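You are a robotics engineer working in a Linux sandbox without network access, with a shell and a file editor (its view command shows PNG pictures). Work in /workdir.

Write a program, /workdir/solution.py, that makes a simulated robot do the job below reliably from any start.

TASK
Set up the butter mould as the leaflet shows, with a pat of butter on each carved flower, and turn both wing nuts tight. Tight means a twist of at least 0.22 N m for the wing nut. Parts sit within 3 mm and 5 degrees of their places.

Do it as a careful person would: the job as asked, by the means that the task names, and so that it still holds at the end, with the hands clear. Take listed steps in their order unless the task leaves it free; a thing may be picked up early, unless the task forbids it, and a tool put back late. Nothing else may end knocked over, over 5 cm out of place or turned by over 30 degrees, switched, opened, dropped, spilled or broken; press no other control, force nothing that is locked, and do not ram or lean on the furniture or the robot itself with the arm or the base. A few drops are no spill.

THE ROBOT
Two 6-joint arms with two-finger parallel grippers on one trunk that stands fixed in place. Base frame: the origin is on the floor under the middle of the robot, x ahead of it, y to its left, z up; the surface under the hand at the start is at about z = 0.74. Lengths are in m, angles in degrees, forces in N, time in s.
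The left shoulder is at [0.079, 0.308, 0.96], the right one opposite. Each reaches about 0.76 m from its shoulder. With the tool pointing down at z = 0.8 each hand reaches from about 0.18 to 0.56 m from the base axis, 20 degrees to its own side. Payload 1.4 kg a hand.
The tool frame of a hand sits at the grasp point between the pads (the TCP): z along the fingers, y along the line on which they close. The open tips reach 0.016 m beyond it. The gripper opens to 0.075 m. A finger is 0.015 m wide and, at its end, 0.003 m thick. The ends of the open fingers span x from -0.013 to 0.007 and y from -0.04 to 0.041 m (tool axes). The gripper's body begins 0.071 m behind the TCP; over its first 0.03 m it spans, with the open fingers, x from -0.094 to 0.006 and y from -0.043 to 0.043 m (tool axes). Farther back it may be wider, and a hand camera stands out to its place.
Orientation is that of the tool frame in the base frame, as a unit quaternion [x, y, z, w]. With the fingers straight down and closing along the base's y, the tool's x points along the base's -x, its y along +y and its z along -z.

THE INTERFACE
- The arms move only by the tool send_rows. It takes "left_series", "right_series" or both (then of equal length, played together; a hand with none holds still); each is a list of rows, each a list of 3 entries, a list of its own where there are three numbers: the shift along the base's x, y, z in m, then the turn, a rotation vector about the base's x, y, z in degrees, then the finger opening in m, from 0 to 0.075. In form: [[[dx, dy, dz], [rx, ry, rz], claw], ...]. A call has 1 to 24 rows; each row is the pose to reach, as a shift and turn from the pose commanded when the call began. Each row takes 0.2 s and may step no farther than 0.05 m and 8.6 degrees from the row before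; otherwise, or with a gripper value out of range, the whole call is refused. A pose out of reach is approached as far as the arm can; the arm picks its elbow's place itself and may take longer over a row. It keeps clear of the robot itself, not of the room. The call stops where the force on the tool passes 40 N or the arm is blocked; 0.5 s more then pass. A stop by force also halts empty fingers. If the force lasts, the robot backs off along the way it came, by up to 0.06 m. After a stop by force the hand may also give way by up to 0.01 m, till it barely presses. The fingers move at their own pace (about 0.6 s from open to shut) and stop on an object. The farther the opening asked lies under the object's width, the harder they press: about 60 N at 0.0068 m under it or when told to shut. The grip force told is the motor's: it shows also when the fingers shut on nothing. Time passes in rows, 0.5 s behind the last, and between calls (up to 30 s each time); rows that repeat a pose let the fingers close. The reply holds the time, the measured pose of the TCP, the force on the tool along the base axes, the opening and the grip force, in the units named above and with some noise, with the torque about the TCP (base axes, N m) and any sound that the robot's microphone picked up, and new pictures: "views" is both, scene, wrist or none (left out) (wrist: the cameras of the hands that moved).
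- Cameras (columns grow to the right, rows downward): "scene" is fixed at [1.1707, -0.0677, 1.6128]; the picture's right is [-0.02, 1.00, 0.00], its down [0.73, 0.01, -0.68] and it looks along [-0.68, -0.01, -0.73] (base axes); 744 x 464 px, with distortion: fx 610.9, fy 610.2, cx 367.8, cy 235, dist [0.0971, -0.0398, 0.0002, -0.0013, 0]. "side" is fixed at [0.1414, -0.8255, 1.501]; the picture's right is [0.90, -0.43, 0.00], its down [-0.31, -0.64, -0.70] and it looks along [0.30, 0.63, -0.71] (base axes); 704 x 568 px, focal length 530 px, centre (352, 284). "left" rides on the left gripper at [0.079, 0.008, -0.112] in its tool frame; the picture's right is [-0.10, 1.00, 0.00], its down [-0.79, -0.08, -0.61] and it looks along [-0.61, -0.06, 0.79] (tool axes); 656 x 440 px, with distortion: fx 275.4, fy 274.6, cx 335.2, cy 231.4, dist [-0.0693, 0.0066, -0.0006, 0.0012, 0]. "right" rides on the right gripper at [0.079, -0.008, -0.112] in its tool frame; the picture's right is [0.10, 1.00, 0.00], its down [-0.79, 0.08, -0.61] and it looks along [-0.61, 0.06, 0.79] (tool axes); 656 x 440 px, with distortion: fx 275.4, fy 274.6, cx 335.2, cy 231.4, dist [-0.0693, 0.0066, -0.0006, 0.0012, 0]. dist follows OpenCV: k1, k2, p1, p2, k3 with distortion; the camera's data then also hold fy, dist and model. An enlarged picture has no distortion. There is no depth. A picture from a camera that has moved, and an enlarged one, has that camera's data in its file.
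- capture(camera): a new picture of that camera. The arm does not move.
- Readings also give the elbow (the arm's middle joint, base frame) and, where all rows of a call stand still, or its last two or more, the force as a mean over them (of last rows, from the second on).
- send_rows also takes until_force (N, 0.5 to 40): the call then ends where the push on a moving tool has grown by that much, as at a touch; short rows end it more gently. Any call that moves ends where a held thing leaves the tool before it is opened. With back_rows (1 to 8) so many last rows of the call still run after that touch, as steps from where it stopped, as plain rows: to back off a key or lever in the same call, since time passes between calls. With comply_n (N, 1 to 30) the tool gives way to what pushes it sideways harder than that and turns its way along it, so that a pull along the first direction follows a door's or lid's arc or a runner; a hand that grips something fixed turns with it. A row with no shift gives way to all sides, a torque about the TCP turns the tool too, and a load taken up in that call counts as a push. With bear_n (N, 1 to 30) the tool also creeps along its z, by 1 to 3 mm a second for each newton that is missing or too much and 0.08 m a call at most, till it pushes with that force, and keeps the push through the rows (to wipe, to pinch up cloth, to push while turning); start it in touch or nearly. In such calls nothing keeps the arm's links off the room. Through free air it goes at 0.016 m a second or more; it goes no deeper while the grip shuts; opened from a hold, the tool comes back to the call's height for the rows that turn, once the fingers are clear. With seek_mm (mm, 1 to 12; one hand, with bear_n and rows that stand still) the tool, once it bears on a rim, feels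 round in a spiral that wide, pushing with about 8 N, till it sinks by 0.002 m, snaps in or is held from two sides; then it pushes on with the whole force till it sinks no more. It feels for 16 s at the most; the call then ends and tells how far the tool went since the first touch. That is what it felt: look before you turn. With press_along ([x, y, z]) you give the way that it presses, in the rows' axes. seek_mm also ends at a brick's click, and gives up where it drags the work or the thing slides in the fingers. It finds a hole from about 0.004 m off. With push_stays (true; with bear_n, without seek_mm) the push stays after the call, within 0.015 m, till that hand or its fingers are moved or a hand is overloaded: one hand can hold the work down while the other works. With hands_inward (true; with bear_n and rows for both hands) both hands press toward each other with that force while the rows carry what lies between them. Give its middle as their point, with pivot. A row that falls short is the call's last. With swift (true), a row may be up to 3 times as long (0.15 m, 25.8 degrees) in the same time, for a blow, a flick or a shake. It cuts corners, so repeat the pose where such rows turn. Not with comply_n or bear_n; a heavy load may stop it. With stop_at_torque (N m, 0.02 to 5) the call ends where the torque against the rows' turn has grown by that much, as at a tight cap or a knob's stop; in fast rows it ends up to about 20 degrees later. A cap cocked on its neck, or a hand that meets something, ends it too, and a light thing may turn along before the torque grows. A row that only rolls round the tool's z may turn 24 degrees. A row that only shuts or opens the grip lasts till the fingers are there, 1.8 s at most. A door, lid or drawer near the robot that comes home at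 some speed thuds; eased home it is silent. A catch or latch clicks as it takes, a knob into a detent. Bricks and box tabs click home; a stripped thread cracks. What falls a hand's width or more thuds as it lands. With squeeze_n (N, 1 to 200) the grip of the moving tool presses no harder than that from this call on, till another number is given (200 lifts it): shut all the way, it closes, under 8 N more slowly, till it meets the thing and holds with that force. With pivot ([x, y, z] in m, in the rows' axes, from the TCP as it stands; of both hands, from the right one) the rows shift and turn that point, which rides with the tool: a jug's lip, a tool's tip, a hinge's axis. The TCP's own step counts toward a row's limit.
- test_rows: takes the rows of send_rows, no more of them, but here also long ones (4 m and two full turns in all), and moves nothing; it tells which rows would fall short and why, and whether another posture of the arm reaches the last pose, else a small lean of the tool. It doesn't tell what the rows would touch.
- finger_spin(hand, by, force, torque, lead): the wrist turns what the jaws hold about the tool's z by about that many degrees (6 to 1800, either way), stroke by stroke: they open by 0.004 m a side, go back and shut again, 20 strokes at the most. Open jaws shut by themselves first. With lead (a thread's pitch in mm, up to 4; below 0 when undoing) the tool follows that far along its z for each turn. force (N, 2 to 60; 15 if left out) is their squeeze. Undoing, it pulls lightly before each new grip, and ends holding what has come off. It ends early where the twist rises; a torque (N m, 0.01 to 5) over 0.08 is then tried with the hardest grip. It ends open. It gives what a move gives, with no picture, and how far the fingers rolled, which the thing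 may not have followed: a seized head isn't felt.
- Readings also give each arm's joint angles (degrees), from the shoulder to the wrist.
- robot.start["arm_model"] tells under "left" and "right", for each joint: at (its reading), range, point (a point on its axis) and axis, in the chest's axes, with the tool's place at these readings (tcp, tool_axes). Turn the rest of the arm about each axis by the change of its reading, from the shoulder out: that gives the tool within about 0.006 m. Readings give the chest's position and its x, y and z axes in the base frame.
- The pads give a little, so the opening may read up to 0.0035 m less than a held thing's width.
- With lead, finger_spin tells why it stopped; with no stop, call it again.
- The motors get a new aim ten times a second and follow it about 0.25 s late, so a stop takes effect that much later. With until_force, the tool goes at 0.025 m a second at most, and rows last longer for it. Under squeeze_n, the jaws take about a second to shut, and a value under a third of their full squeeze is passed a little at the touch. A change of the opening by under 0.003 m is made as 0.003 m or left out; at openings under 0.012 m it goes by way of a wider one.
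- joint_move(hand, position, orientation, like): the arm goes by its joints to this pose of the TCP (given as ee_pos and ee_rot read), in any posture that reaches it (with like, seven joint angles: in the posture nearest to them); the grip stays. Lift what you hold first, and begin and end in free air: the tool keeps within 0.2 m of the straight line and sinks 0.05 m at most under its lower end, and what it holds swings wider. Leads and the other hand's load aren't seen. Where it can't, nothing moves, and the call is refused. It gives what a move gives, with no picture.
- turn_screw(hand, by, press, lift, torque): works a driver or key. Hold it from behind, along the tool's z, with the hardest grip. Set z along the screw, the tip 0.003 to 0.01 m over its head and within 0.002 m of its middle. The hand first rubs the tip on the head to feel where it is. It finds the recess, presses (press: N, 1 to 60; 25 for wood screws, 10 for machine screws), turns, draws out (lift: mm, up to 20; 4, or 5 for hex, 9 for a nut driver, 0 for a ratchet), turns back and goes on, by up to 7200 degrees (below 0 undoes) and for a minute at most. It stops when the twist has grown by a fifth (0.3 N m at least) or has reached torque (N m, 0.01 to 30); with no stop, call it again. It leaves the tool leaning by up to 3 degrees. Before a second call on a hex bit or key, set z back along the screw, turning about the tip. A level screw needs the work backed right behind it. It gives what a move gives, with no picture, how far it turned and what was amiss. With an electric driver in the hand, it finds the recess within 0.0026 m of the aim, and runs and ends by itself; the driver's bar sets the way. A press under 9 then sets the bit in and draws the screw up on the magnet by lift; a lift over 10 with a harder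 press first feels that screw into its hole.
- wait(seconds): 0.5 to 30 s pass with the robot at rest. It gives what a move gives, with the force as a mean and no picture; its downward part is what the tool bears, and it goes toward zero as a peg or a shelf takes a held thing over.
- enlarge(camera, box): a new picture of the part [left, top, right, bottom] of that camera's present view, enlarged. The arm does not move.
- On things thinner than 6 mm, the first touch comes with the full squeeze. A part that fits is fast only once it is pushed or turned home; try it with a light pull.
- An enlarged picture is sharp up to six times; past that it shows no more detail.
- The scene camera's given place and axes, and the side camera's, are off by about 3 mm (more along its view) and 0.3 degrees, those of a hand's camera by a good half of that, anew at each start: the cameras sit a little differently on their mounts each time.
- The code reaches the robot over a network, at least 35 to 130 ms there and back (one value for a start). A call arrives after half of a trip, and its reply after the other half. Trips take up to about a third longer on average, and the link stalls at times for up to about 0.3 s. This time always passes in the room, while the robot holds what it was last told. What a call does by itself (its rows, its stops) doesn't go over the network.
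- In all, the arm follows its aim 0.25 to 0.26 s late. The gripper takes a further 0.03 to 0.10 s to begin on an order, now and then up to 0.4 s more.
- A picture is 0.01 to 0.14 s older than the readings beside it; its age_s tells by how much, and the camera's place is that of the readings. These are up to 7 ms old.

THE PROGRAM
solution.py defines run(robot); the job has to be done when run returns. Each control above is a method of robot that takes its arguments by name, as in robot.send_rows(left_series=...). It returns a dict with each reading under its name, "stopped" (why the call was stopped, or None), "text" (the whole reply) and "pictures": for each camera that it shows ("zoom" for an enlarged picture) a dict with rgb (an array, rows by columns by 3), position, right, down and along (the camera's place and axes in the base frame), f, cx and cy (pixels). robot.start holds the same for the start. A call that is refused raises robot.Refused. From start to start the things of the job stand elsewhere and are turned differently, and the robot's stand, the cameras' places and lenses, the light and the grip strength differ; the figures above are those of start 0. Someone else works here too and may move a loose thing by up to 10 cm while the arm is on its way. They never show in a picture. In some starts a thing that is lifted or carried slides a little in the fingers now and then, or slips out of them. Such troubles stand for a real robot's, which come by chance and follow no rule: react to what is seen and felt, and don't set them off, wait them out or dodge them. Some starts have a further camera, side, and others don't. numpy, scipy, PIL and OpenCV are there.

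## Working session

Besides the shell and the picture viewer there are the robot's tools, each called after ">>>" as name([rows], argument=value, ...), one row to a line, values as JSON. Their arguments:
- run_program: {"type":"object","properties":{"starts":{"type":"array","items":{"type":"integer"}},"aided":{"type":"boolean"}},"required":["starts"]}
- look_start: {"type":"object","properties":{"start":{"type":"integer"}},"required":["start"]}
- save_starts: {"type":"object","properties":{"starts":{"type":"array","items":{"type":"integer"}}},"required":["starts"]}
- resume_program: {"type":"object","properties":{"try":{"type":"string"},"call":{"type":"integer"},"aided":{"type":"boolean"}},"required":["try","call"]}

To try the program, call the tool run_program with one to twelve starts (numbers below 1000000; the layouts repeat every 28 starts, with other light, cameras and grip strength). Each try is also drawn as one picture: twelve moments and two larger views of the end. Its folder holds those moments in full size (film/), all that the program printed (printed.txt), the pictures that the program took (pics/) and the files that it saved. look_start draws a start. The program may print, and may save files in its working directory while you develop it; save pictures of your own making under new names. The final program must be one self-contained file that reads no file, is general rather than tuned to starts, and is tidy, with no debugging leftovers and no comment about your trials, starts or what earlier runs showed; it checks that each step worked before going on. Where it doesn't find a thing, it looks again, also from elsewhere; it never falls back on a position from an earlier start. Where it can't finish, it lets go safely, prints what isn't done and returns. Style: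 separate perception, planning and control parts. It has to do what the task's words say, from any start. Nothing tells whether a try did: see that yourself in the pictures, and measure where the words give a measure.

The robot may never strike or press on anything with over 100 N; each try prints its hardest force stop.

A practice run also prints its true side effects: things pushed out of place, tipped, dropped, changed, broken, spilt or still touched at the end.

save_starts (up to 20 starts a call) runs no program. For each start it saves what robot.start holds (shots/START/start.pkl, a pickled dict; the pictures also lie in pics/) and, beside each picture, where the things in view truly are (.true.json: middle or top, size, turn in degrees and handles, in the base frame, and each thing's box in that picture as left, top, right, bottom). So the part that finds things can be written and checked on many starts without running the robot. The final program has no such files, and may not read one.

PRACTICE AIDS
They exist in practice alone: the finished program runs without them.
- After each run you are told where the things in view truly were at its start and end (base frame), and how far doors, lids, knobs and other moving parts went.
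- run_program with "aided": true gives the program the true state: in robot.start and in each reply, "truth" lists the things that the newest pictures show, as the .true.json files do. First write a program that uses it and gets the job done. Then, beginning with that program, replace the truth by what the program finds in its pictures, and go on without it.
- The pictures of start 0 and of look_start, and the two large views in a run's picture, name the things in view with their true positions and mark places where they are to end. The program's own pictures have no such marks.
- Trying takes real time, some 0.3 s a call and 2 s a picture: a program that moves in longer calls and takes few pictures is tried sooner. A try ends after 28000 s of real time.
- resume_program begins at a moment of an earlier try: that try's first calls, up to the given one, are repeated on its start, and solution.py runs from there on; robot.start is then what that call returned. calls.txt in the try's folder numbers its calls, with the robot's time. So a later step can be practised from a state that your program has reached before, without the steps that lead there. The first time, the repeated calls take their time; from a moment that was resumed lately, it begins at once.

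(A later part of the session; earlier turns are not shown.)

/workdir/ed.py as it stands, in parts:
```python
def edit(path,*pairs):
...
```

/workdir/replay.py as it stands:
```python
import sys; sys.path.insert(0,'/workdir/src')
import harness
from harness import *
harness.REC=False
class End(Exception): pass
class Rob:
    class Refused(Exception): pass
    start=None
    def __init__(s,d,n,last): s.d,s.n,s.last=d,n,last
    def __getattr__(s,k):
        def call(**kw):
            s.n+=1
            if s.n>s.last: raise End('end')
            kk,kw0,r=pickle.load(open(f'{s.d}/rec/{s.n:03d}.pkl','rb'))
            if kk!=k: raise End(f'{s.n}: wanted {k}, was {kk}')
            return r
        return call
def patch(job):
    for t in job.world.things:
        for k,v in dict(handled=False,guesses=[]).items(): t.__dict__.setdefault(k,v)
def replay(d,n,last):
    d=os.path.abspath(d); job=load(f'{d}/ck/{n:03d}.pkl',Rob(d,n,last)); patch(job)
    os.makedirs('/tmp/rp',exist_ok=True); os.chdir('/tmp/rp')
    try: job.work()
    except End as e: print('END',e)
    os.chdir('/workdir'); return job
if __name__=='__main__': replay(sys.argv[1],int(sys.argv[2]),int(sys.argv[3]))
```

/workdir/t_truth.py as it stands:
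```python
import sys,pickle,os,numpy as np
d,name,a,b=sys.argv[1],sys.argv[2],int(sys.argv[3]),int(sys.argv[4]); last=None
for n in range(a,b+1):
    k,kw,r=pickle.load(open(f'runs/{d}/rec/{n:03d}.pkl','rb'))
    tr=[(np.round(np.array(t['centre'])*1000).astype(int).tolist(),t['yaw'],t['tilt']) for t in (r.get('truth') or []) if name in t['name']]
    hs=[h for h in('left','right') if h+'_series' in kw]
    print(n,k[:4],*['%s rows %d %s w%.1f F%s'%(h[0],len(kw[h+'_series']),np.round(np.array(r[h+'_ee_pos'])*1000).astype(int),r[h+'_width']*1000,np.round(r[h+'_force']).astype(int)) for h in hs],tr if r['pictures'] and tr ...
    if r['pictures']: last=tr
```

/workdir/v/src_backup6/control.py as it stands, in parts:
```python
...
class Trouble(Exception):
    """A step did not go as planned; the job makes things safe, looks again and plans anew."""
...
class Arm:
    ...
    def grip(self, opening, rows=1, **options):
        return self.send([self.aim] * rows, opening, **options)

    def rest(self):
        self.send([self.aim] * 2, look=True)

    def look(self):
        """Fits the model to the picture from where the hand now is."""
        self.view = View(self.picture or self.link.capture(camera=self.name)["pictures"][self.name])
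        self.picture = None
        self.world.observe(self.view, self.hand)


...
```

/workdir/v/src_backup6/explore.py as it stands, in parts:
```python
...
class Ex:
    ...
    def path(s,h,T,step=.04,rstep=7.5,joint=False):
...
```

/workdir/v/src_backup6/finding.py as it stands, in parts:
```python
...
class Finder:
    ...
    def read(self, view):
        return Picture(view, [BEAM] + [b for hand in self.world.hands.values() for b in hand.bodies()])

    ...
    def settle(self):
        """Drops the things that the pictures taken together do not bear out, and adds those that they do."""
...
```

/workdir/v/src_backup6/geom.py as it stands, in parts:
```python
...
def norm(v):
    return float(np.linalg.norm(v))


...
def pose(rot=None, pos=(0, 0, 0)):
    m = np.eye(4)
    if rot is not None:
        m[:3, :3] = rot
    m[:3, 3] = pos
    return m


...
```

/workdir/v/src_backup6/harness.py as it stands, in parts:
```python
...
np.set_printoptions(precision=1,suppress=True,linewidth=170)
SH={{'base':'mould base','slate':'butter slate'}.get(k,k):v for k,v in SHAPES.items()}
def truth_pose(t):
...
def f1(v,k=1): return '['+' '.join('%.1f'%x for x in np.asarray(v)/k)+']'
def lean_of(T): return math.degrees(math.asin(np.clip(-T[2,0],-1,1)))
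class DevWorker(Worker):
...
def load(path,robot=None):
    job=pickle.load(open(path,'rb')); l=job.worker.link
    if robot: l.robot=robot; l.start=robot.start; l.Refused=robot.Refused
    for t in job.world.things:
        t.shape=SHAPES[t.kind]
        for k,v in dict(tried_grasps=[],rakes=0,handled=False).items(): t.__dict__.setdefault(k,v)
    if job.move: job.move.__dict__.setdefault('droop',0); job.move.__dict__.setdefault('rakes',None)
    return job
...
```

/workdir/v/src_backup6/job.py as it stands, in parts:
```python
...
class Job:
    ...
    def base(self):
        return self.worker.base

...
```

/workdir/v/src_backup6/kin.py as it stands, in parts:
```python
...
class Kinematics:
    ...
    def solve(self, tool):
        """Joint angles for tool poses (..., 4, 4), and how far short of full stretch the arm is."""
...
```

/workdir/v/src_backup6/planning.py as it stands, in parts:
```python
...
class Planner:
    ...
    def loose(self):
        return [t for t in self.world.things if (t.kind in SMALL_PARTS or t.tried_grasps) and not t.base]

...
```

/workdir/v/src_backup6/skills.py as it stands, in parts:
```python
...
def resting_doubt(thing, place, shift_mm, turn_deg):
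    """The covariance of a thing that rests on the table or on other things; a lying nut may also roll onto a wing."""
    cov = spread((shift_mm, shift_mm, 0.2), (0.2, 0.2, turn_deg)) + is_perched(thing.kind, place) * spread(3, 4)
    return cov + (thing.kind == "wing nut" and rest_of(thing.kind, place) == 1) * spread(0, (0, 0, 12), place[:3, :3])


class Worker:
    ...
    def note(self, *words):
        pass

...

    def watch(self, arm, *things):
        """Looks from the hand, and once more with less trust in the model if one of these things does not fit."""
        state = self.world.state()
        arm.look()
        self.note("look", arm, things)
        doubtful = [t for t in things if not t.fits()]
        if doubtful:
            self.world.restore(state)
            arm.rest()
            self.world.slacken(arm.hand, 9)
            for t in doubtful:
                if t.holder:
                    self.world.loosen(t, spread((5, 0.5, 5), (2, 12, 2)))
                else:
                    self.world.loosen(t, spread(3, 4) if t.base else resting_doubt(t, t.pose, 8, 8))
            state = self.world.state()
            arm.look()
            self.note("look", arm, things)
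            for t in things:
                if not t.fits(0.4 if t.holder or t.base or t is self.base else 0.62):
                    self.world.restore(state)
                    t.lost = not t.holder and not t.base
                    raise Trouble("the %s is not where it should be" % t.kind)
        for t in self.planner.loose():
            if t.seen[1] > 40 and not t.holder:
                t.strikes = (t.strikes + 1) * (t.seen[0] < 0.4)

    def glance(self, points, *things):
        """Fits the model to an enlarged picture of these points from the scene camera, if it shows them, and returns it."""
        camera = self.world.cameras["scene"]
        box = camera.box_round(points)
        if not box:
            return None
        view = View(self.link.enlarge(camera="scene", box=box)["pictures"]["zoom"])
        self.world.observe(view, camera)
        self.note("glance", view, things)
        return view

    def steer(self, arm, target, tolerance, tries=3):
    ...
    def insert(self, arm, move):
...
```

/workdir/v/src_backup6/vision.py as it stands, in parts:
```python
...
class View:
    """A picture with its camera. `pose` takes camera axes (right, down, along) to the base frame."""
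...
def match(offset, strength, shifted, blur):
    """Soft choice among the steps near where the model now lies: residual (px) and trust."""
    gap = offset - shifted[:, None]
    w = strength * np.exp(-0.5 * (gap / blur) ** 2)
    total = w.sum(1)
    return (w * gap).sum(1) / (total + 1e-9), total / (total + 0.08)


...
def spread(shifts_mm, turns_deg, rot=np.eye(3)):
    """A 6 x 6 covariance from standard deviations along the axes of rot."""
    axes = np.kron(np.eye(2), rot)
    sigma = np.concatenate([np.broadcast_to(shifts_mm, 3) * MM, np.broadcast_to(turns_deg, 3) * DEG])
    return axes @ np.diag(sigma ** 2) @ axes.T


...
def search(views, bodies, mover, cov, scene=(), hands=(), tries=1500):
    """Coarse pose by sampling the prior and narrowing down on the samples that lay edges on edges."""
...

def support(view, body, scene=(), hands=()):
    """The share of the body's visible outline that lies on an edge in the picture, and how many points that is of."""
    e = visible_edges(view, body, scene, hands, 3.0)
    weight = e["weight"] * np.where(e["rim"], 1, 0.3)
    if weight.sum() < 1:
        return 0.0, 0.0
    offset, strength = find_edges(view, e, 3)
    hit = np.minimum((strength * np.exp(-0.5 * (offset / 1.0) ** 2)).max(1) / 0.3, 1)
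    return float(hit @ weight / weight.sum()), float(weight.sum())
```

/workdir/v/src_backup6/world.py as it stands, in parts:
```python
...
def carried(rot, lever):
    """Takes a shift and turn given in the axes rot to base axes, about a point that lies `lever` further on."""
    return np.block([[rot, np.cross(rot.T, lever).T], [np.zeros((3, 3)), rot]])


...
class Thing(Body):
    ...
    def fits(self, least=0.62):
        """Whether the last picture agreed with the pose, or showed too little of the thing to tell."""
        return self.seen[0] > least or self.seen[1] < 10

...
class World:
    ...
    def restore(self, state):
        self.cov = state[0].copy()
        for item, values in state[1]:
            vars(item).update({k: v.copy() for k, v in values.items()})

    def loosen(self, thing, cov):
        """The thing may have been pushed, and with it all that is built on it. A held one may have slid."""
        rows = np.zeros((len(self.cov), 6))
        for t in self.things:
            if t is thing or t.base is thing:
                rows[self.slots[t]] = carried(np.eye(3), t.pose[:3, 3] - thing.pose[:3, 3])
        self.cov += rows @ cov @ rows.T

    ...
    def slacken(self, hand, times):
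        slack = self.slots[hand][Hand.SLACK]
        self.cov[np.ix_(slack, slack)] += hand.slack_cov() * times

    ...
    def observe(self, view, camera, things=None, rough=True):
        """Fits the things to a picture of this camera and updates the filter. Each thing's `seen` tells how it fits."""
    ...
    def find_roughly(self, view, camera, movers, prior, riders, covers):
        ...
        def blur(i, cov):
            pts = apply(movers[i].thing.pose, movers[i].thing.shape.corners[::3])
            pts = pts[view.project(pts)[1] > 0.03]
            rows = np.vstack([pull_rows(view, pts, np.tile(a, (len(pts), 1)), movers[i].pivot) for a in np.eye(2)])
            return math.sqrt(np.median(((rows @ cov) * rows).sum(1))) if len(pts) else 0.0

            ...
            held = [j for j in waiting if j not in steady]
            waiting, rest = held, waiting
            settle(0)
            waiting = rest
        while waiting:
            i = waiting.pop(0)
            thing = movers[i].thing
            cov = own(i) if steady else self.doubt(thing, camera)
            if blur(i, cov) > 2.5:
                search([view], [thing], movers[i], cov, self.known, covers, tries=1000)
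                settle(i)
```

View /tmp/a.png

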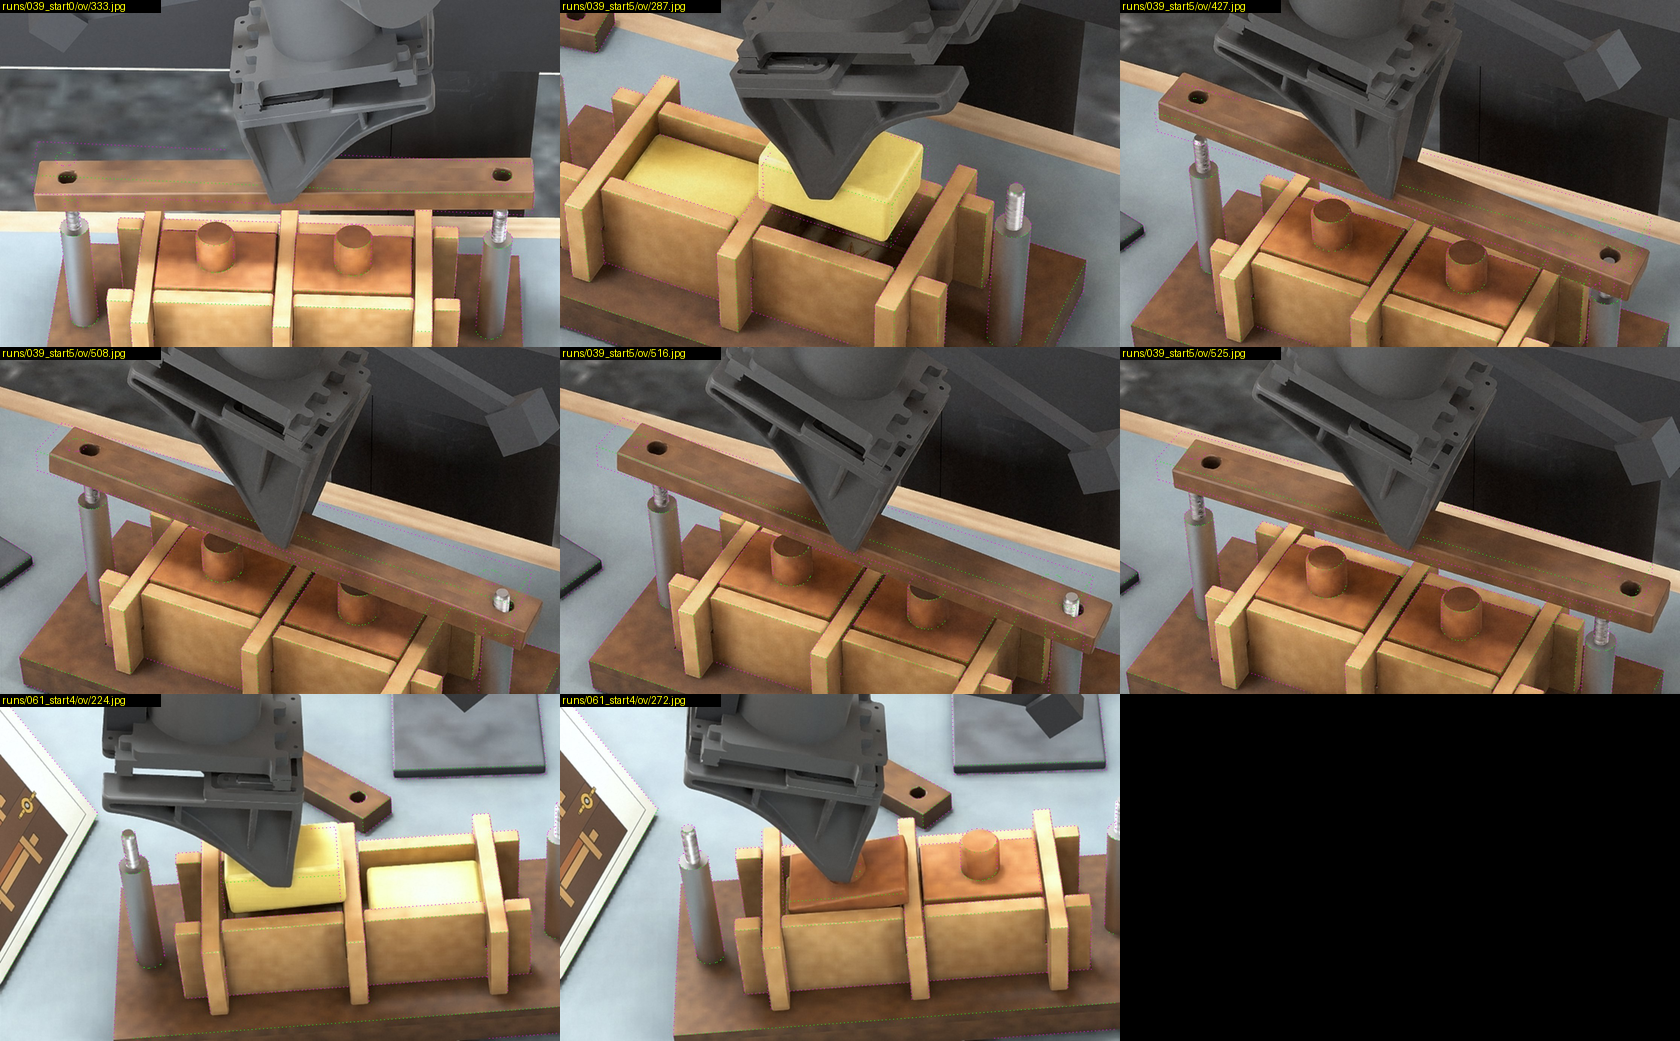

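```bash
cd /workdir && cat > /tmp/e.py <<'E'
from ed import edit
edit('vision',
('''def support(view, body, scene=(), hands=()):''','''def try_out(view, mover, cov, scene, hands, tries=40):
    """Fits a body from many poses drawn from its prior, and keeps the best. Unlike `search` it works close to the lens."""
    first, results = mover.state, []
    for draw in np.random.default_rng(0).multivariate_normal(first, cov, tries) * (np.arange(tries) > 0)[:, None]:
        mover.set(draw)
        fit([view], [mover.thing], [mover], cov * 4, scene, hands, blurs=(5.0, 2.5, 1.3), spacing=7.0)
        share, count = support(view, mover.thing, scene, hands)
        results.append((share * min(count / 25, 1) - 0.004 * mover.state @ np.linalg.solve(cov, mover.state), mover.state))
    mover.set(max(results, key=lambda row: row[0])[1])


def support(view, body, scene=(), hands=()):'''))
edit('world',
('''            if blur(i, cov) > 2.5:
                search([view], [thing], movers[i], cov, self.known, covers, tries=1000)
                settle(i)''','''            if thing.holder and np.trace(cov[:3, :3]) > (6 * MM) ** 2:
                try_out(view, movers[i], cov, self.known, covers)
                settle(i)
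            elif blur(i, cov) > 2.5:
                search([view], [thing], movers[i], cov, self.known, covers, tries=1000)
                settle(i)'''))
edit('skills',
(('''    def watch(self, arm, *things):''','''        for t in self.planner.loose():
            if t.seen[1] > 40'''),
'''    def distrust(self, thing):
        """Allows for a thing having slid between the pads, or having been pushed."""
        if thing.holder:
            about_pads = carried(np.eye(3), thing.grip[:3, 3] - PAD)
            turn = min(0.6 / thing.shape.size.max(), 10)
            self.world.loosen(thing, about_pads @ spread((5, 0.4, 5), (turn / 4, turn, turn / 4)) @ about_pads.T)
        else:
            self.world.loosen(thing, spread(3, 4) if thing.base else resting_doubt(thing, thing.pose, 8, 8))

    def watch(self, arm, *things):
        """Looks from the hand, and once more with less trust in the model if one of these things does not fit."""
        state = self.world.state()
        arm.look()
        self.note("look", arm, things)
        doubtful = [t for t in things if not t.fits()]
        if doubtful:
            self.world.restore(state)
            arm.rest()
            self.world.slacken(arm.hand, 9)
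            for t in doubtful:
                self.distrust(t)
            state = self.world.state()
            arm.look()
            self.note("look", arm, things)
            for t in things:
                if not t.fits(0.5 if t.holder else 0.4 if t.base or t is self.base else 0.62):
                    self.world.restore(state)
                    t.lost = not t.holder and not t.base
                    raise Trouble("the %s is not where it should be" % t.kind)
'''),
('''        view = View(self.link.enlarge(camera="scene", box=box)["pictures"]["zoom"])
        self.world.observe(view, camera)
        self.note("glance", view, things)
        return view
''','''        view, state = View(self.link.enlarge(camera="scene", box=box)["pictures"]["zoom"]), self.world.state()
        self.world.observe(view, camera)
        self.note("glance", view, things)
        for thing in things[:1]:
            if not thing.fits():
                share, first = thing.seen[0], self.world.state()
                self.world.restore(state)
                self.distrust(thing)
                self.world.observe(view, camera)
                self.note("glance", view, things)
                if not thing.fits(max(share + 0.12, 0.55)):
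                    self.world.restore(first)
        return view
'''))
E
cat ed.py; python /tmp/e.py; sed -n '/def watch/,/def glance/p' src/skills.py | tail -12
```

```text
def edit(path,*pairs):
    path='/workdir/src/'+path+'.py'; s=open(path).read()
    for a,b in pairs:
        if isinstance(a,tuple):
            i=s.index(a[0]); j=s.index(a[1],i) if a[1] else len(s); s=s[:i]+b+s[j:]
        else:
            assert s.count(a)==1,(path,a,s.count(a)); s=s.replace(a,b)
    open(path,'w').write(s)
            arm.look()
            self.note("look", arm, things)
            for t in things:
                if not t.fits(0.5 if t.holder else 0.4 if t.base or t is self.base else 0.62):
                    self.world.restore(state)
                    t.lost = not t.holder and not t.base
                    raise Trouble("the %s is not where it should be" % t.kind)
        for t in self.planner.loose():
            if t.seen[1] > 40 and not t.holder:
                t.strikes = (t.strikes + 1) * (t.seen[0] < 0.4)

    def glance(self, points, *things):
```

```bash
cd /workdir && python - <<'E'
from ed import edit
edit('vision',('''    first, results = mover.state, []
    for draw in np.random.default_rng(0).multivariate_normal(first, cov, tries) * (np.arange(tries) > 0)[:, None]:
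''','''    results = []
    for draw in [mover.state, *np.random.default_rng(0).multivariate_normal(mover.state, cov, tries)]:
'''))
E
cat > t_slid.py <<'E'
import sys,glob,io,contextlib; sys.path.insert(0,'/workdir/src')
import replay; from replay import *
old=DevWorker.note
def note(s,what,*a):
    if what in('look','glance') and s.link.n>=FIRST and a[1]:
        t=a[1][0]; tr=[u for u in s.link.truth if u['name'] in SH and SH[u['name']].name==t.kind]
        u=min(tr,key=lambda u:norm(np.array(u['centre'])-t.centre),default=None)
        b=[u for u in s.link.truth if u['name']=='mould base']; off=np.array(b[0]['centre'])-s.base.centre if b else 0*UP; off[2]=0
        print(' ',s.link.n,what,t.kind,'%.2f/%d'%t.seen,'err',u and f1(t.centre+off-u['centre'],MM),'tilt %.1f'%(math.acos(t.pose[2,2])/DEG),u and u['tilt'],'%.1fs'%(time.time()-s.__dict__.get('t0',time.time())),file=sys.stderr)
    s.t0=time.time(); old(s,what,*a)
DevWorker.note=note
for a in sys.argv[1:]:
    run,first,last=a.split(':'); FIRST=int(first); print(run,file=sys.stderr)
    ck=max(n for n in (int(os.path.basename(p)[:-4]) for p in glob.glob(f'runs/{run}/ck/*.pkl')) if n<FIRST)
    with contextlib.redirect_stdout(io.StringIO()): replay('runs/'+run,ck,int(last))
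E
python t_slid.py 061_start19:106:111 061_start18:240:249 061_start4:220:226 2>&1 | cut -c1-150 > /tmp/1.txt & python t_slid.py 039_start5:286:291 039_start5:426:429 039_start0:332:335 061_start4:266:273 2>&1 | cut -c1-150 >/tmp/2.txt; wait; cat /tmp/1.txt /tmp/2.txt
```

```text
061_start19
  106 look long side 0.96/71 err [4.9 0.5 -1.1] tilt 0.9 1 0.3s
  107 look long side 0.45/74 err [-0.2 1.7 2.4] tilt 0.6 3 0.3s
  108 look long side 0.96/68 err [-0.3 2.4 -0.7] tilt 0.1 3 0.8s
061_start18
  240 look butter pat 0.53/103 err [-6.9 -2.6 4.7] tilt 0.7 1 0.2s
  241 look butter pat 0.82/97 err [0.9 -3.6 -4.5] tilt 4.0 1 0.6s
  242 look butter pat 0.76/94 err [1.3 8.7 -6.8] tilt 1.9 5 0.5s
  243 look butter pat 0.80/96 err [1.9 9.0 -6.4] tilt 1.4 5 0.5s
  244 look butter pat 0.76/98 err [1.9 8.4 -6.0] tilt 0.9 4 0.4s
  245 glance butter pat 0.10/183 err [1.8 8.4 -6.0] tilt 0.9 4 0.4s
  245 glance butter pat 0.83/128 err [2.9 0.1 2.0] tilt 7.2 4 1.5s
  246 look butter pat 0.36/104 err [2.6 0.2 1.3] tilt 7.5 5 0.7s
  247 look butter pat 0.96/61 err [1.0 14.6 -8.0] tilt 3.1 5 2.3s
061_start4
  220 look butter pat 0.93/95 err [3.1 0.6 -3.7] tilt 0.2 2 0.8s
  221 glance butter pat 0.22/144 err [3.1 0.6 -3.7] tilt 0.1 2 0.4s
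  221 glance butter pat 0.86/143 err [0.9 1.5 1.2] tilt 4.7 2 1.0s
  222 look butter pat 0.68/99 err [0.2 0.8 0.2] tilt 5.0 2 0.4s
  223 look butter pat 0.64/73 err [0.3 0.6 -0.7] tilt 4.6 3 0.5s
039_start5
  286 look butter pat 0.87/99 err [0.4 2.8 -2.8] tilt 0.3 2 0.5s
  287 glance butter pat 0.42/182 err [0.4 2.8 -2.8] tilt 0.3 2 0.7s
  287 glance butter pat 0.88/174 err [0.7 0.4 0.1] tilt 4.9 2 1.8s
  288 look butter pat 0.84/102 err [1.4 0.3 0.6] tilt 4.6 2 0.6s
  289 look butter pat 0.68/72 err [0.8 0.7 0.6] tilt 4.5 5 0.6s
039_start5
  426 look press bar 0.63/86 err [0.8 -1.3 6.3] tilt 1.0 6 0.4s
  427 glance press bar 0.38/486 err [0.8 -1.3 6.3] tilt 1.0 6 0.5s
  427 glance press bar 0.96/487 err [0.3 0.1 -0.6] tilt 5.9 6 2.2s
  428 look press bar 0.99/95 err [0.8 -0.1 0.2] tilt 6.0 6 0.6s
  429 look press bar 0.97/97 err [0.8 -0.2 0.0] tilt 5.9 6 0.5s
039_start0
061_start4
  266 look pressing block 0.91/79 err [0.9 0.8 -10.6] tilt 7.4 9 0.4s
  267 look pressing block 0.86/79 err [0.2 0.1 -10.2] tilt 7.9 10 0.4s
  268 glance pressing block 0.94/99 err [-0.9 0.1 -10.1] tilt 9.6 10 0.6s
  269 look pressing block 0.91/110 err [-0.7 0.6 -10.2] tilt 9.0 10 0.5s
  270 look pressing block 0.92/81 err [-0.6 0.2 -10.9] tilt 9.3 10 0.5s
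  271 look pressing block 0.96/114 err [-1.5 0.7 -10.3] tilt 10.2 10 0.5s
  272 glance pressing block 0.97/104 err [-1.3 0.7 -10.2] tilt 9.7 10 0.6s
  273 look pressing block 0.94/82 err [-1.4 1.1 -11.0] tilt 9.5 10 0.5s
```

```bash
cd /workdir && python t_truth.py 061_start18 'butter pat' 224 251 | cut -c1-150; python t_truth.py 061_start4 'butter pat' 214 227 | cut -c1-150; sed -n '/^def make_butter/,/^def /p' src/shapes.py
```

```text
224 send r rows 4 [ 457 -178  784] w61.1 F[0 1 1] [([461, -181, 762], -6.0, 0), ([453, -266, 762], -6.0, 0)]
225 send r rows 1 [ 456 -178  783] w41.4 F[-1  0  1] 
226 send r rows 5 [ 453 -178  810] w41.4 F[ 1  0 -2] [([458, -182, 788], -6.0, 1), ([453, -266, 762], -6.0, 0)]
227 send r rows 21 [368  45 871] w41.4 F[0 0 0] [([371, 42, 848], 90.0, 3), ([453, -266, 762], -6.0, 0)]
228 send r rows 3 [366  50 862] w41.4 F[ 0  0 -1] [([370, 47, 839], 89.0, 2), ([453, -266, 762], -6.0, 0)]
229 enla 
230 send r rows 2 [364  53 855] w41.4 F[1 0 0] [([368, 50, 832], 89.0, 1), ([453, -266, 762], -6.0, 0)]
231 send r rows 9 [364  52 845] w41.4 F[0 0 0] [([367, 49, 822], 89.0, 1), ([453, -266, 762], -6.0, 0)]
232 enla 
233 send r rows 3 [364  52 836] w41.4 F[-1 -1 -1] [([367, 49, 812], 89.0, 2), ([453, -266, 762], -6.0, 0)]
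234 send r rows 2 [361  52 836] w64.4 F[-1 -1  1] 
235 send r rows 7 [360  53 886] w64.4 F[0 0 0] [([370, 49, 790], 90.0, 0), ([453, -266, 762], -6.0, 0)]
236 send r rows 18 [ 455 -260  843] w60.3 F[0 0 0] 
237 send r rows 4 [ 448 -265  802] w60.3 F[-1  0  0] 
238 send r rows 4 [ 450 -264  786] w60.3 F[2 0 0] 
239 send r rows 1 [ 448 -266  784] w42.9 F[1 0 1] 
240 send r rows 5 [ 445 -267  810] w37.7 F[ 0  0 -1] [([370, 49, 790], 90.0, 0), ([449, -267, 783], -5.0, 1)]
241 send r rows 2 [ 445 -268  810] w37.7 F[ 0  0 -1] [([370, 49, 790], 90.0, 0), ([449, -268, 783], -5.0, 1)]
242 send r rows 17 [370 118 882] w37.7 F[-2 -2 -1] [([370, 49, 790], 90.0, 0), ([373, 113, 852], 92.0, 5)]
243 send r rows 3 [367 120 873] w37.7 F[1 0 0] [([370, 49, 790], 90.0, 0), ([371, 114, 842], 91.0, 5)]
244 send r rows 2 [365 124 873] w37.7 F[-1 -2  0] [([370, 49, 790], 90.0, 0), ([368, 119, 842], 91.0, 4)]
245 enla [([370, 49, 790], 90.0, 0), ([368, 119, 842], 92.0, 4)]
246 send r rows 2 [366 125 868] w37.7 F[-1 -2  0] [([370, 49, 790], 90.0, 0), ([370, 120, 838], 92.0, 5)]
247 send r rows 9 [365 124 857] w37.7 F[0 1 0] [([370, 49, 790], 90.0, 0), ([368, 119, 827], 92.0, 5)]
248 enla 
249 send r rows 3 [366 124 856] w37.7 F[1 2 1] [([370, 49, 790], 90.0, 0), ([369, 121, 826], 92.0, 5)]
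250 send r rows 2 [366 124 856] w64.0 F[1 0 1] 
251 send r rows 7 [368 126 905] w64.0 F[ 0  0 -2] [([370, 49, 790], 90.0, 0), ([367, 128, 805], 89.0, 33)]
214 send l rows 4 [ 298 -118  802] w60.5 F[0 0 0] [([330, 194, 790], 4.0, 0), ([304, -115, 762], 1.0, 0)]
215 send l rows 4 [ 299 -117  784] w60.5 F[ 2 -3 -1] 
216 send l rows 2 [ 298 -118  785] w60.5 F[1 0 0] 
217 send l rows 1 [ 299 -118  788] w40.6 F[ 2 -3  0] 
218 send l rows 5 [ 299 -115  814] w38.8 F[-1  2 -2] [([330, 194, 790], 4.0, 0), ([303, -112, 787], 2.0, 1)]
219 send l rows 13 [409 200 875] w38.8 F[ 2  0 -1] [([330, 194, 790], 4.0, 0), ([408, 202, 853], 5.0, 2)]
220 send l rows 3 [408 198 863] w38.8 F[-2  0  0] [([330, 194, 790], 4.0, 0), ([407, 200, 841], 5.0, 2)]
221 enla 
222 send l rows 2 [408 198 857] w38.8 F[1 0 0] [([330, 194, 790], 4.0, 0), ([408, 200, 835], 4.0, 2)]
223 send l rows 9 [408 198 848] w38.8 F[1 0 3] [([330, 194, 790], 4.0, 0), ([407, 199, 827], 4.0, 3)]
224 enla 
225 send l rows 3 [410 198 843] w38.8 F[0 0 2] [([330, 194, 790], 4.0, 0), ([408, 199, 822], 4.0, 10)]
226 send l rows 2 [409 198 840] w64.0 F[-1  0  0] 
227 send l rows 7 [409 198 890] w64.0 F[0 0 0] [([330, 194, 790], 4.0, 0), ([404, 198, 808], 4.0, 41)]
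def make_butter(squeezed=(1, 1)):
    return make_box("butter pat", 32 * squeezed[0], 22 * squeezed[1], 28, 2).done()


def make_block():
```

```bash
cd /workdir && cat > t_but4.py <<'E'
import sys,glob,pickle,re,os
for d in sorted(glob.glob('runs/0[3-9]*_start*')):
    if not os.path.exists(d+'/log.txt') or not os.path.exists(d+'/rec'): continue
    L=open(d+'/log.txt').read().split('\n'); cur=None
    for l in L:
        if '=== move' in l: cur=l if 'butter' in l else None
        m=re.match(r'\[(\d+) .*\] width (\S+) (\S+)',l)
        if m and cur:
            n=int(m[1]); h='left' if ' left ' in cur else 'right'; out=[]
            for k in range(n,n+7):
                try: kk,kw,r=pickle.load(open(f'{d}/rec/{k:03d}.pkl','rb'))
                except FileNotFoundError: break
                if h+'_width' in r: out.append('%.1f/%.1f'%(r[h+'_width']*1000,r[h+'_grasp_force']))
            kk,kw,r=pickle.load(open(f'{d}/rec/{n:03d}.pkl','rb')); r0=pickle.load(open(f'{d}/rec/{n-1:03d}.pkl','rb'))[2]
            print(d[5:],n,h[0],m[3],'dt %.1f'%(r['clock']-r0['clock']),' '.join(out))
E
python t_but4.py
```

```text
039_start0 230 r 44.0 dt 2.3 42.4/4.0 42.2/3.9 42.2/3.7 42.2/3.9 42.2/4.4 42.2/3.4
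039_start0 246 r 44.0 dt 2.1 40.6/11.0 39.8/8.1 39.8/7.9 39.8/8.0 39.8/7.4 39.8/8.0
039_start11 199 r 44.0 dt 2.1 41.6/6.2 41.6/5.8 41.6/6.0 41.6/6.8 41.6/6.3 41.6/6.0
039_start11 214 r 44.0 dt 2.0 41.8/5.6 41.8/5.2 41.8/5.2 41.8/5.3 41.8/4.9 41.8/5.1
039_start17 188 r 44.0 dt 2.6 41.4/6.7 41.4/6.5 41.4/6.9 41.4/7.2 41.4/7.0 41.4/7.2
039_start17 203 r 44.0 dt 2.0 42.1/4.6 42.1/4.2 42.1/4.3 42.1/4.4 42.1/4.3 42.1/4.6
039_start5 269 r 44.0 dt 2.7 42.7/2.7 42.7/2.2 42.7/2.3 42.7/2.3 42.7/2.6 42.7/2.9
039_start5 283 r 44.0 dt 2.1 42.4/3.5 42.4/3.6 42.4/3.0 42.4/3.1 42.4/3.4 42.4/3.8
042_start13 229 r 44.0 dt 1.8 41.6/6.1 41.6/6.4 41.6/6.0 41.6/6.2 41.6/6.3 41.6/5.9
042_start13 245 r 44.0 dt 2.0 42.0/4.8 42.0/4.6 42.0/4.9 42.0/4.8 42.0/5.4 42.0/4.6
042_start16 219 r 44.0 dt 2.2 41.6/6.1 41.6/6.6 41.6/6.3 41.6/7.0 41.6/6.2 41.6/6.4
042_start16 233 r 44.0 dt 2.4 42.1/3.1 42.1/4.0 42.1/3.7 42.1/4.1 42.1/3.6 42.1/3.8
042_start4 202 l 44.0 dt 2.2 41.3/7.3 41.3/6.4 41.3/7.0 41.3/6.8 41.3/6.6 41.3/7.1
042_start4 217 l 44.0 dt 2.0 42.0/4.1 42.0/4.0 42.0/3.5 42.0/4.1 42.0/4.4 42.0/4.2
059_start18 280 r 44.0 dt 2.5 42.5/2.6 42.5/3.2 42.5/3.3 42.5/3.0 42.5/2.7 42.5/2.9
059_start18 294 r 44.0 dt 2.3 42.2/4.0 42.2/4.2 42.2/4.2 42.2/3.8 42.2/3.6 42.2/4.3
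061_start13 254 r 44.0 dt 2.0 42.5/3.0 42.5/2.8 42.5/2.5 42.5/3.5 42.5/2.8 42.5/3.2
061_start13 268 r 44.0 dt 2.3 42.2/4.2 42.2/3.8 42.2/4.5 42.2/4.0 42.2/3.9 42.2/4.3
061_start18 225 r 44.0 dt 2.1 41.4/6.4 41.4/7.1 41.4/7.4 41.4/7.0 41.4/7.1 41.4/7.1
061_start18 239 r 44.0 dt 2.1 42.9/2.3 37.7/3.9 37.7/7.7 37.7/7.3 37.7/7.6 37.7/7.4
061_start19 248 r 44.0 dt 2.1 42.6/3.3 42.6/2.9 42.6/3.2 42.6/2.6 42.6/3.0 42.6/3.0
061_start19 264 r 64.0 dt 1.4 60.8/5.1 60.8/5.7 60.8/5.8 60.8/5.2 60.8/5.3 60.8/5.4
061_start4 202 l 44.0 dt 2.3 41.3/7.2 41.3/7.2 41.3/7.4 41.3/7.6 41.3/7.1 41.3/6.7
061_start4 217 l 44.0 dt 2.0 40.6/11.6 38.8/7.2 38.8/6.9 38.8/7.7 38.8/7.3 38.8/7.6
```

```bash
cd /workdir && cat > t_nut2.py <<'E'
import sys,glob,re; sys.path.insert(0,'/workdir/src')
from harness import *
for d in sorted(glob.glob('runs/0[3-9]*_start*')):
    if not os.path.exists(d+'/log.txt') or not os.path.exists(d+'/rec') or int(d[5:8])<int(sys.argv[1]): continue
    T=open(d+'/log.txt').read()
    for blk in re.split(r'(?=^\[\d+ \d+s\] === move)',T,flags=re.M)[1:]:
        l=blk.split('\n')[0]
        if 'wing nut' not in l or 'True' in l: continue
        m=re.search(r'\[(\d+) .*\] width (\S+) (\S+)',blk); h='left' if ' left ' in l else 'right'
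        tr=re.search(r'TROUBLE (.*)',blk); info=''
        if m:
            n=int(m[1]); rec=lambda k: pickle.load(open(f'{d}/rec/{k:03d}.pkl','rb'))[2]
            r=rec(n); R=Rotation.from_quat(r[h+'_ee_rot']).as_matrix(); p=np.array(r[h+'_ee_pos'])
            nut=None
            for k in range(n-1,n-6,-1):
                t=[u for u in rec(k).get('truth') or [] if u['name']=='wing nut']
                if t: nut=min(t,key=lambda u:norm(np.array(u['centre'])-p)); break
            info='picklean %3.0f w %s tilt0 %s'%(lean_of(R),m[2],nut and nut['tilt'])
            seq=[]
            for k in range(n+1,n+8):
                try: r=rec(k)
                except Exception: break
                t=[u for u in r.get('truth') or [] if u['name']=='wing nut']
                if t and h+'_ee_pos' in r:
                    u=min(t,key=lambda u:norm(np.array(u['centre'])-r[h+'_ee_pos'])); seq.append('%d@%d/w%.0f'%(u['tilt'],u['foot_top_z'][0]*1000-740,r[h+'_width']*1000))
            info+=' '+' '.join(seq[:4])
        g=re.search(r'cost (\S+) lean (\S+) w (\d+)',l); z=re.findall(r'\[([^\]]*)\] (?:False)',l)[0].split()[2]
        print(d[5:8]+d[14:],l.split()[0][1:],h[0],'put %s w%s z%s'%(g[2],g[3],z[:3]),info,'|',tr[1][-28:] if tr else 'ok')
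E
python t_nut2.py 39
```

```text
0390 48 r put 40 w46 z749 picklean  38 w 45.0 tilt0 90 91@23/w45 91@16/w45 91@0/w45 90@-7/w63 | ok
0390 58 r put 44 w46 z743 picklean -22 w 43.8 tilt0 90 90@20/w44 26@18/w44 27@-3/w44 0@0/w63 | ok
0390 81 l put -34 w46 z743 picklean  32 w 45.0 tilt0 90 89@23/w45 27@14/w45 26@0/w45 0@0/w63 | ok
0390 91 l put 20 w18 z740 picklean  21 w 17.0 tilt0 0 1@31/w17 1@22/w17 1@0/w17 0@0/w35 | ok
03911 11 l put 54 w46 z743 picklean  -8 w 44.8 tilt0 90 90@26/w45 27@18/w45 26@0/w45 0@0/w63 | ok
03911 20 r put -38 w46 z741 picklean  41 w 44.8 tilt0 90 90@22/w45 33@78/w45 11@16/w45 11@-1/w45 | ok
03911 31 l put 20 w18 z740 picklean  23 w 16.9 tilt0 0 1@30/w17 0@19/w17 0@0/w17 0@0/w35 | ok
03917 11 r put 30 w46 z749 picklean  31 w 44.9 tilt0 90 90@28/w45 91@87/w45 91@18/w45 90@0/w45 | ok
03917 21 l put -24 w46 z743 picklean  43 w 44.5 tilt0 90 90@20/w44 26@17/w44 25@-2/w44 0@0/w64 | ok
03917 31 r put 54 w46 z743 picklean -10 w 44.0 tilt0 90 90@22/w44 26@14/w44 26@-3/w44 0@0/w63 | ok
0395 11 r put -38 w46 z741 picklean  42 w 45.1 tilt0 90 90@29/w45 12@19/w45 12@0/w45 0@0/w63 | ok
0395 20 l put -10 w46 z749 picklean -10 w 45.1 tilt0 90 91@28/w45 91@91/w45 91@21/w45 90@1/w45 | ok
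0395 31 l put -24 w46 z743 picklean  40 w 44.0 tilt0 90 90@-7/w29 90@-7/w42 90@-7/w42 90@-7/w74 | pose is now the measured one
0395 39 l put -24 w46 z743  | pose is now the measured one
0395 45 l put -24 w46 z743 picklean  40 w 15.4 tilt0 90 90@-7/w27 90@-7/w27 90@-7/w63 90@-7/w63 |  grip on the wing nut failed
0395 55 l put 54 w46 z743  | ut is not where it should be
0395 60 l put 0 w46 z749 picklean  -0 w 44.0 tilt0 90 90@19/w44 89@14/w44 90@-7/w44 90@-7/w63 | ok
0395 69 l put -16 w46 z743  | pose is now the measured one
0395 76 l put -16 w46 z743  | pose is now the measured one
0395 86 l put -20 w46 z749  | ut is not where it should be
0395 91 l put 15 w46 z749 picklean  15 w 44.0 tilt0 90 90@20/w44 89@13/w44 89@-7/w44 90@-7/w63 | ok
0395 100 l put -16 w46 z743 picklean  48 w 11.9 tilt0 90 90@-7/w24 90@-7/w24 90@-7/w63 90@-7/w63 |  grip on the wing nut failed
0395 107 l put 44 w46 z743  | ut is not where it should be
0395 112 l put -20 w46 z749 picklean -20 w 44.0 tilt0 90 90@22/w44 90@15/w44 90@-7/w44 90@-7/w63 | ok
0395 121 l put -34 w46 z743 picklean  30 w 36.2 tilt0 90 90@-7/w48 90@-7/w48 90@-7/w63 90@-7/w63 |  grip on the wing nut failed
0395 127 l put 54 w46 z743 picklean -10 w 44.0 tilt0 90 90@23/w44 29@76/w44 27@17/w44 28@-3/w44 | ok
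04213 23 r put 54 w46 z743 picklean -13 w 44.3 tilt0 90 90@20/w44 26@58/w44 26@18/w44 26@-2/w44 | ok
04213 33 l put 15 w46 z749 picklean  17 w 45.0 tilt0 90 90@29/w45 91@18/w45 91@0/w45 90@-7/w63 | ok
04213 43 l put 35 w20 z749 picklean  35 w 16.3 tilt0 90 90@24/w16 90@15/w16 90@-7/w0 90@-7/w12 | he part has left the fingers
04213 53 l put 35 w20 z749 picklean  35 w 16.1 tilt0 90 90@22/w16 91@16/w16 91@-4/w16 90@-7/w50 | ok
04213 62 l put 35 w20 z749 picklean  35 w 15.2 tilt0 90 92@12/w12 92@13/w12 91@-7/w12 90@-7/w50 | ok
04213 71 l put 35 w20 z749 picklean  34 w 16.0 tilt0 90 94@7/w12 122@-6/w24 122@-6/w24 122@-6/w75 | he part has left the fingers
04213 80 l put 34 w46 z743 picklean -31 w 45.0 tilt0 122 120@22/w45 54@20/w45 54@-1/w45 122@-6/w63 | ut is not where it should be
04213 93 l put 40 w18 z740 picklean  51 w 15.8 tilt0 122 122@-6/w16 122@-6/w16 122@-6/w16 122@-6/w16 | ut is not where it should be
04216 11 r put -38 w46 z741 picklean  40 w 45.0 tilt0 90 90@27/w45 42@107/w45 11@21/w45 12@0/w45 | ok
04216 21 r put 54 w46 z743 picklean -10 w 44.8 tilt0 90 90@25/w45 90@163/w45 90@25/w45 65@8/w45 | ok
04216 34 r put 40 w18 z740 picklean  40 w 16.9 tilt0 0 0@28/w17 2@11/w17 2@10/w17 1@0/w17 | se is not where it should be
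04218 11 l put -38 w46 z741 picklean  36 w 44.8 tilt0 90 90@28/w45 16@101/w45 13@13/w45 11@0/w45 | ok
04218 35 r put 48 w46 z749 picklean  51 w 44.8 tilt0 90 91@20/w45 90@118/w45 90@14/w45 90@-5/w45 | ok
04218 45 r put 20 w20 z749 picklean  20 w 13.3 tilt0 90 91@25/w13 91@20/w13 91@-2/w13 90@-7/w50 | ok
04218 54 r put 20 w20 z749 picklean  20 w 13.3 tilt0 90 90@23/w13 90@17/w13 90@-2/w13 90@-7/w50 | ok
04218 63 r put 20 w20 z749 picklean  20 w 14.4 tilt0 90 91@25/w12 91@20/w12 91@-1/w12 90@-7/w50 | ok
04218 72 r put 20 w20 z749 picklean  20 w 13.3 tilt0 90 90@25/w13 90@17/w13 90@-3/w13 90@-7/w50 | ok
04218 81 r put 20 w20 z749 picklean  20 w 12.9 tilt0 90 91@25/w13 91@17/w13 91@-1/w13 90@-7/w50 | ok
04218 90 r put 20 w20 z749 picklean  20 w 15.2 tilt0 90 90@-7/w0 90@-7/w12 90@-7/w12 90@-7/w75 | he part has left the fingers
04218 98 r put 35 w20 z749 picklean  40 w 13.3 tilt0 90 90@20/w13 90@12/w13 90@-6/w13 90@-7/w50 | ok
0424 21 l put 0 w20 z749 picklean   1 w 0.0 tilt0 122 122@-6/w0 122@-6/w0 122@-6/w0 122@-6/w0 | ut is not where it should be
0424 273 l put 44 w46 z743 picklean -19 w 44.4 tilt0 90 90@25/w44 26@12/w44 27@-3/w44 0@0/w63 | ok
05818 157 r put 44 w46 z743 picklean -18 w 44.4 tilt0 90 90@20/w44 27@46/w44 27@16/w44 27@-2/w44 | ok
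05913 23 r put 0 w46 z749 picklean  -2 w 44.8 tilt0 90 90@25/w45 91@22/w45 90@-4/w45 90@-7/w63 | ok
05913 33 l put 15 w46 z749 picklean  17 w 45.0 tilt0 90 90@32/w45 91@19/w45 91@0/w45 90@-3/w63 | ok
05913 43 l put 34 w46 z743 picklean -31 w 44.3 tilt0 90 90@22/w44 90@-7/w24 90@-7/w36 90@-7/w36 | he part has left the fingers
05913 53 l put 35 w20 z749 picklean  35 w 15.6 tilt0 90 90@-7/w0 90@-7/w12 90@-7/w12 90@-7/w75 | he part has left the fingers
05913 61 l put 20 w20 z749 picklean  20 w 14.5 tilt0 90 91@24/w13 91@18/w13 90@-1/w13 90@-7/w50 | ok
05913 70 l put 44 w46 z743 picklean -21 w 44.3 tilt0 90 90@22/w44 26@19/w44 26@-4/w44 0@0/w63 | ok
05915 21 l put -24 w46 z743 picklean  42 w 45.0 tilt0 90 87@26/w45 23@21/w45 22@0/w45 0@0/w63 | ok
05915 31 r put -38 w46 z741 picklean  43 w 45.0 tilt0 90 90@28/w45 12@15/w45 11@0/w45 0@0/w63 | ok
05918 11 l put -38 w46 z741 picklean  36 w 44.8 tilt0 90 89@28/w45 16@100/w45 12@12/w45 11@0/w45 | ok
05918 35 r put 48 w46 z749 picklean  51 w 44.8 tilt0 90 90@24/w45 90@118/w45 90@13/w45 90@-4/w45 | ok
05918 45 r put 54 w46 z743 picklean  -9 w 44.0 tilt0 90 90@20/w44 26@12/w44 27@-4/w44 0@0/w63 | ok
0594 20 l put 0 w20 z749  | ut is not where it should be
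0594 26 l put 0 w20 z749  | ut is not where it should be
0594 33 l put 0 w20 z749  | ut is not where it should be
0594 40 l put 0 w20 z749  | ut is not where it should be
0594 48 l put 0 w20 z749  | ut is not where it should be
0594 55 l put 0 w20 z749  | ut is not where it should be
0594 62 l put 0 w20 z749  | ut is not where it should be
0594 70 l put 0 w20 z749  | ut is not where it should be
0594 77 l put 0 w20 z749  | ut is not where it should be
0594 83 l put 0 w20 z749  | ut is not where it should be
0594 90 l put 0 w20 z749  | ut is not where it should be
0594 98 l put 0 w20 z749  | ut is not where it should be
0594 105 l put 0 w20 z749  | ut is not where it should be
0594 112 l put 0 w20 z749  | ut is not where it should be
0594 118 l put 0 w20 z749  | ut is not where it should be
0594 124 l put 0 w20 z749  | ut is not where it should be
0594 132 l put 0 w20 z749  | ut is not where it should be
0594 139 l put 0 w20 z749  | ut is not where it should be
0594 145 l put 0 w20 z749  | ut is not where it should be
0594 151 l put 0 w20 z749  | ut is not where it should be
0594 157 l put 0 w20 z749  | ut is not where it should be
0594 164 l put 0 w20 z749  | ut is not where it should be
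0594 170 l put 0 w20 z749  | ut is not where it should be
0594 178 l put 0 w20 z749  | ut is not where it should be
0594 185 l put 0 w20 z749  | ut is not where it should be
0594 191 l put 0 w20 z749  | ut is not where it should be
0594 198 l put 0 w20 z749  | ut is not where it should be
0594 204 l put 0 w20 z749  | a pose is out of reach
06113 20 r put 15 w46 z749 picklean  13 w 44.6 tilt0 90 91@21/w45 95@49/w45 90@17/w45 90@-5/w45 | ok
06113 31 l put 30 w46 z749 picklean  31 w 45.0 tilt0 90 91@27/w45 92@18/w45 92@-1/w45 90@-7/w63 | ok
06113 42 l put 34 w46 z743 picklean -29 w 44.3 tilt0 90 90@-7/w32 90@-7/w0 90@-7/w12 90@-7/w12 | pose is now the measured one
06113 53 l put 54 w46 z743 picklean -10 w 44.4 tilt0 90 90@21/w44 26@19/w44 26@-3/w44 0@0/w63 | ok
06113 63 r put 44 w46 z743 picklean -19 w 26.5 tilt0 90 90@-7/w38 90@-7/w38 90@-7/w64 90@-7/w64 |  grip on the wing nut failed
06113 75 r put -10 w46 z749 picklean -13 w 44.2 tilt0 90 90@21/w44 90@13/w44 91@-6/w44 90@-7/w63 | ok
06113 86 r put 54 w46 z743 picklean  -9 w 44.2 tilt0 90 90@20/w44 26@15/w44 29@-3/w44 0@0/w63 | ok
06118 11 l put -38 w46 z741 picklean  36 w 44.8 tilt0 90 89@26/w45 17@100/w45 13@13/w45 11@-1/w45 | ok
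06118 64 r put 48 w46 z749 picklean  51 w 45.1 tilt0 90 90@26/w45 90@50/w45 90@16/w45 90@-1/w45 | ok
06118 76 r put 44 w46 z743 picklean -19 w 44.4 tilt0 90 90@20/w44 122@-6/w15 122@-6/w27 122@-6/w27 | he part has left the fingers
06118 389 r put 13 w46 z749 picklean -18 w 44.8 tilt0 122 121@23/w45 88@21/w45 90@0/w45 90@-7/w63 | ok
06118 401 r put 54 w46 z743 picklean  -9 w 44.0 tilt0 90 91@18/w44 27@16/w44 27@-3/w44 0@0/w63 | ok
06119 11 l put -20 w46 z749 picklean -21 w 45.1 tilt0 90 90@29/w45 90@21/w45 90@0/w45 90@-7/w63 | ok
06119 21 l put 54 w46 z743 picklean -10 w 44.2 tilt0 90 90@23/w44 30@127/w44 27@7/w44 26@-1/w44 | ok
06119 34 l put -20 w46 z749 picklean -21 w 45.1 tilt0 90 90@28/w45 90@20/w45 90@0/w45 90@-7/w63 | ok
06119 45 l put 54 w46 z743 picklean -10 w 44.2 tilt0 90 91@22/w44 122@-6/w27 122@-6/w0 122@-6/w0 | pose is now the measured one
0614 20 l put -12 w20 z749 picklean -11 w 21.7 tilt0 90 90@30/w22 89@20/w22 90@2/w22 122@-6/w50 | ok
0614 31 l put 54 w46 z743  | ut is not where it should be
0614 36 l put 33 w46 z749 picklean   0 w 44.8 tilt0 122 122@24/w45 89@20/w45 90@0/w45 90@-7/w63 | ok
0614 46 l put 54 w46 z743 picklean -11 w 44.4 tilt0 90 91@20/w44 27@131/w44 27@11/w44 27@-2/w44 | a pose is out of reach
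0614 303 l put 44 w46 z743 picklean -18 w 45.1 tilt0 90 90@31/w45 26@18/w45 27@0/w45 0@0/w63 | ok
```

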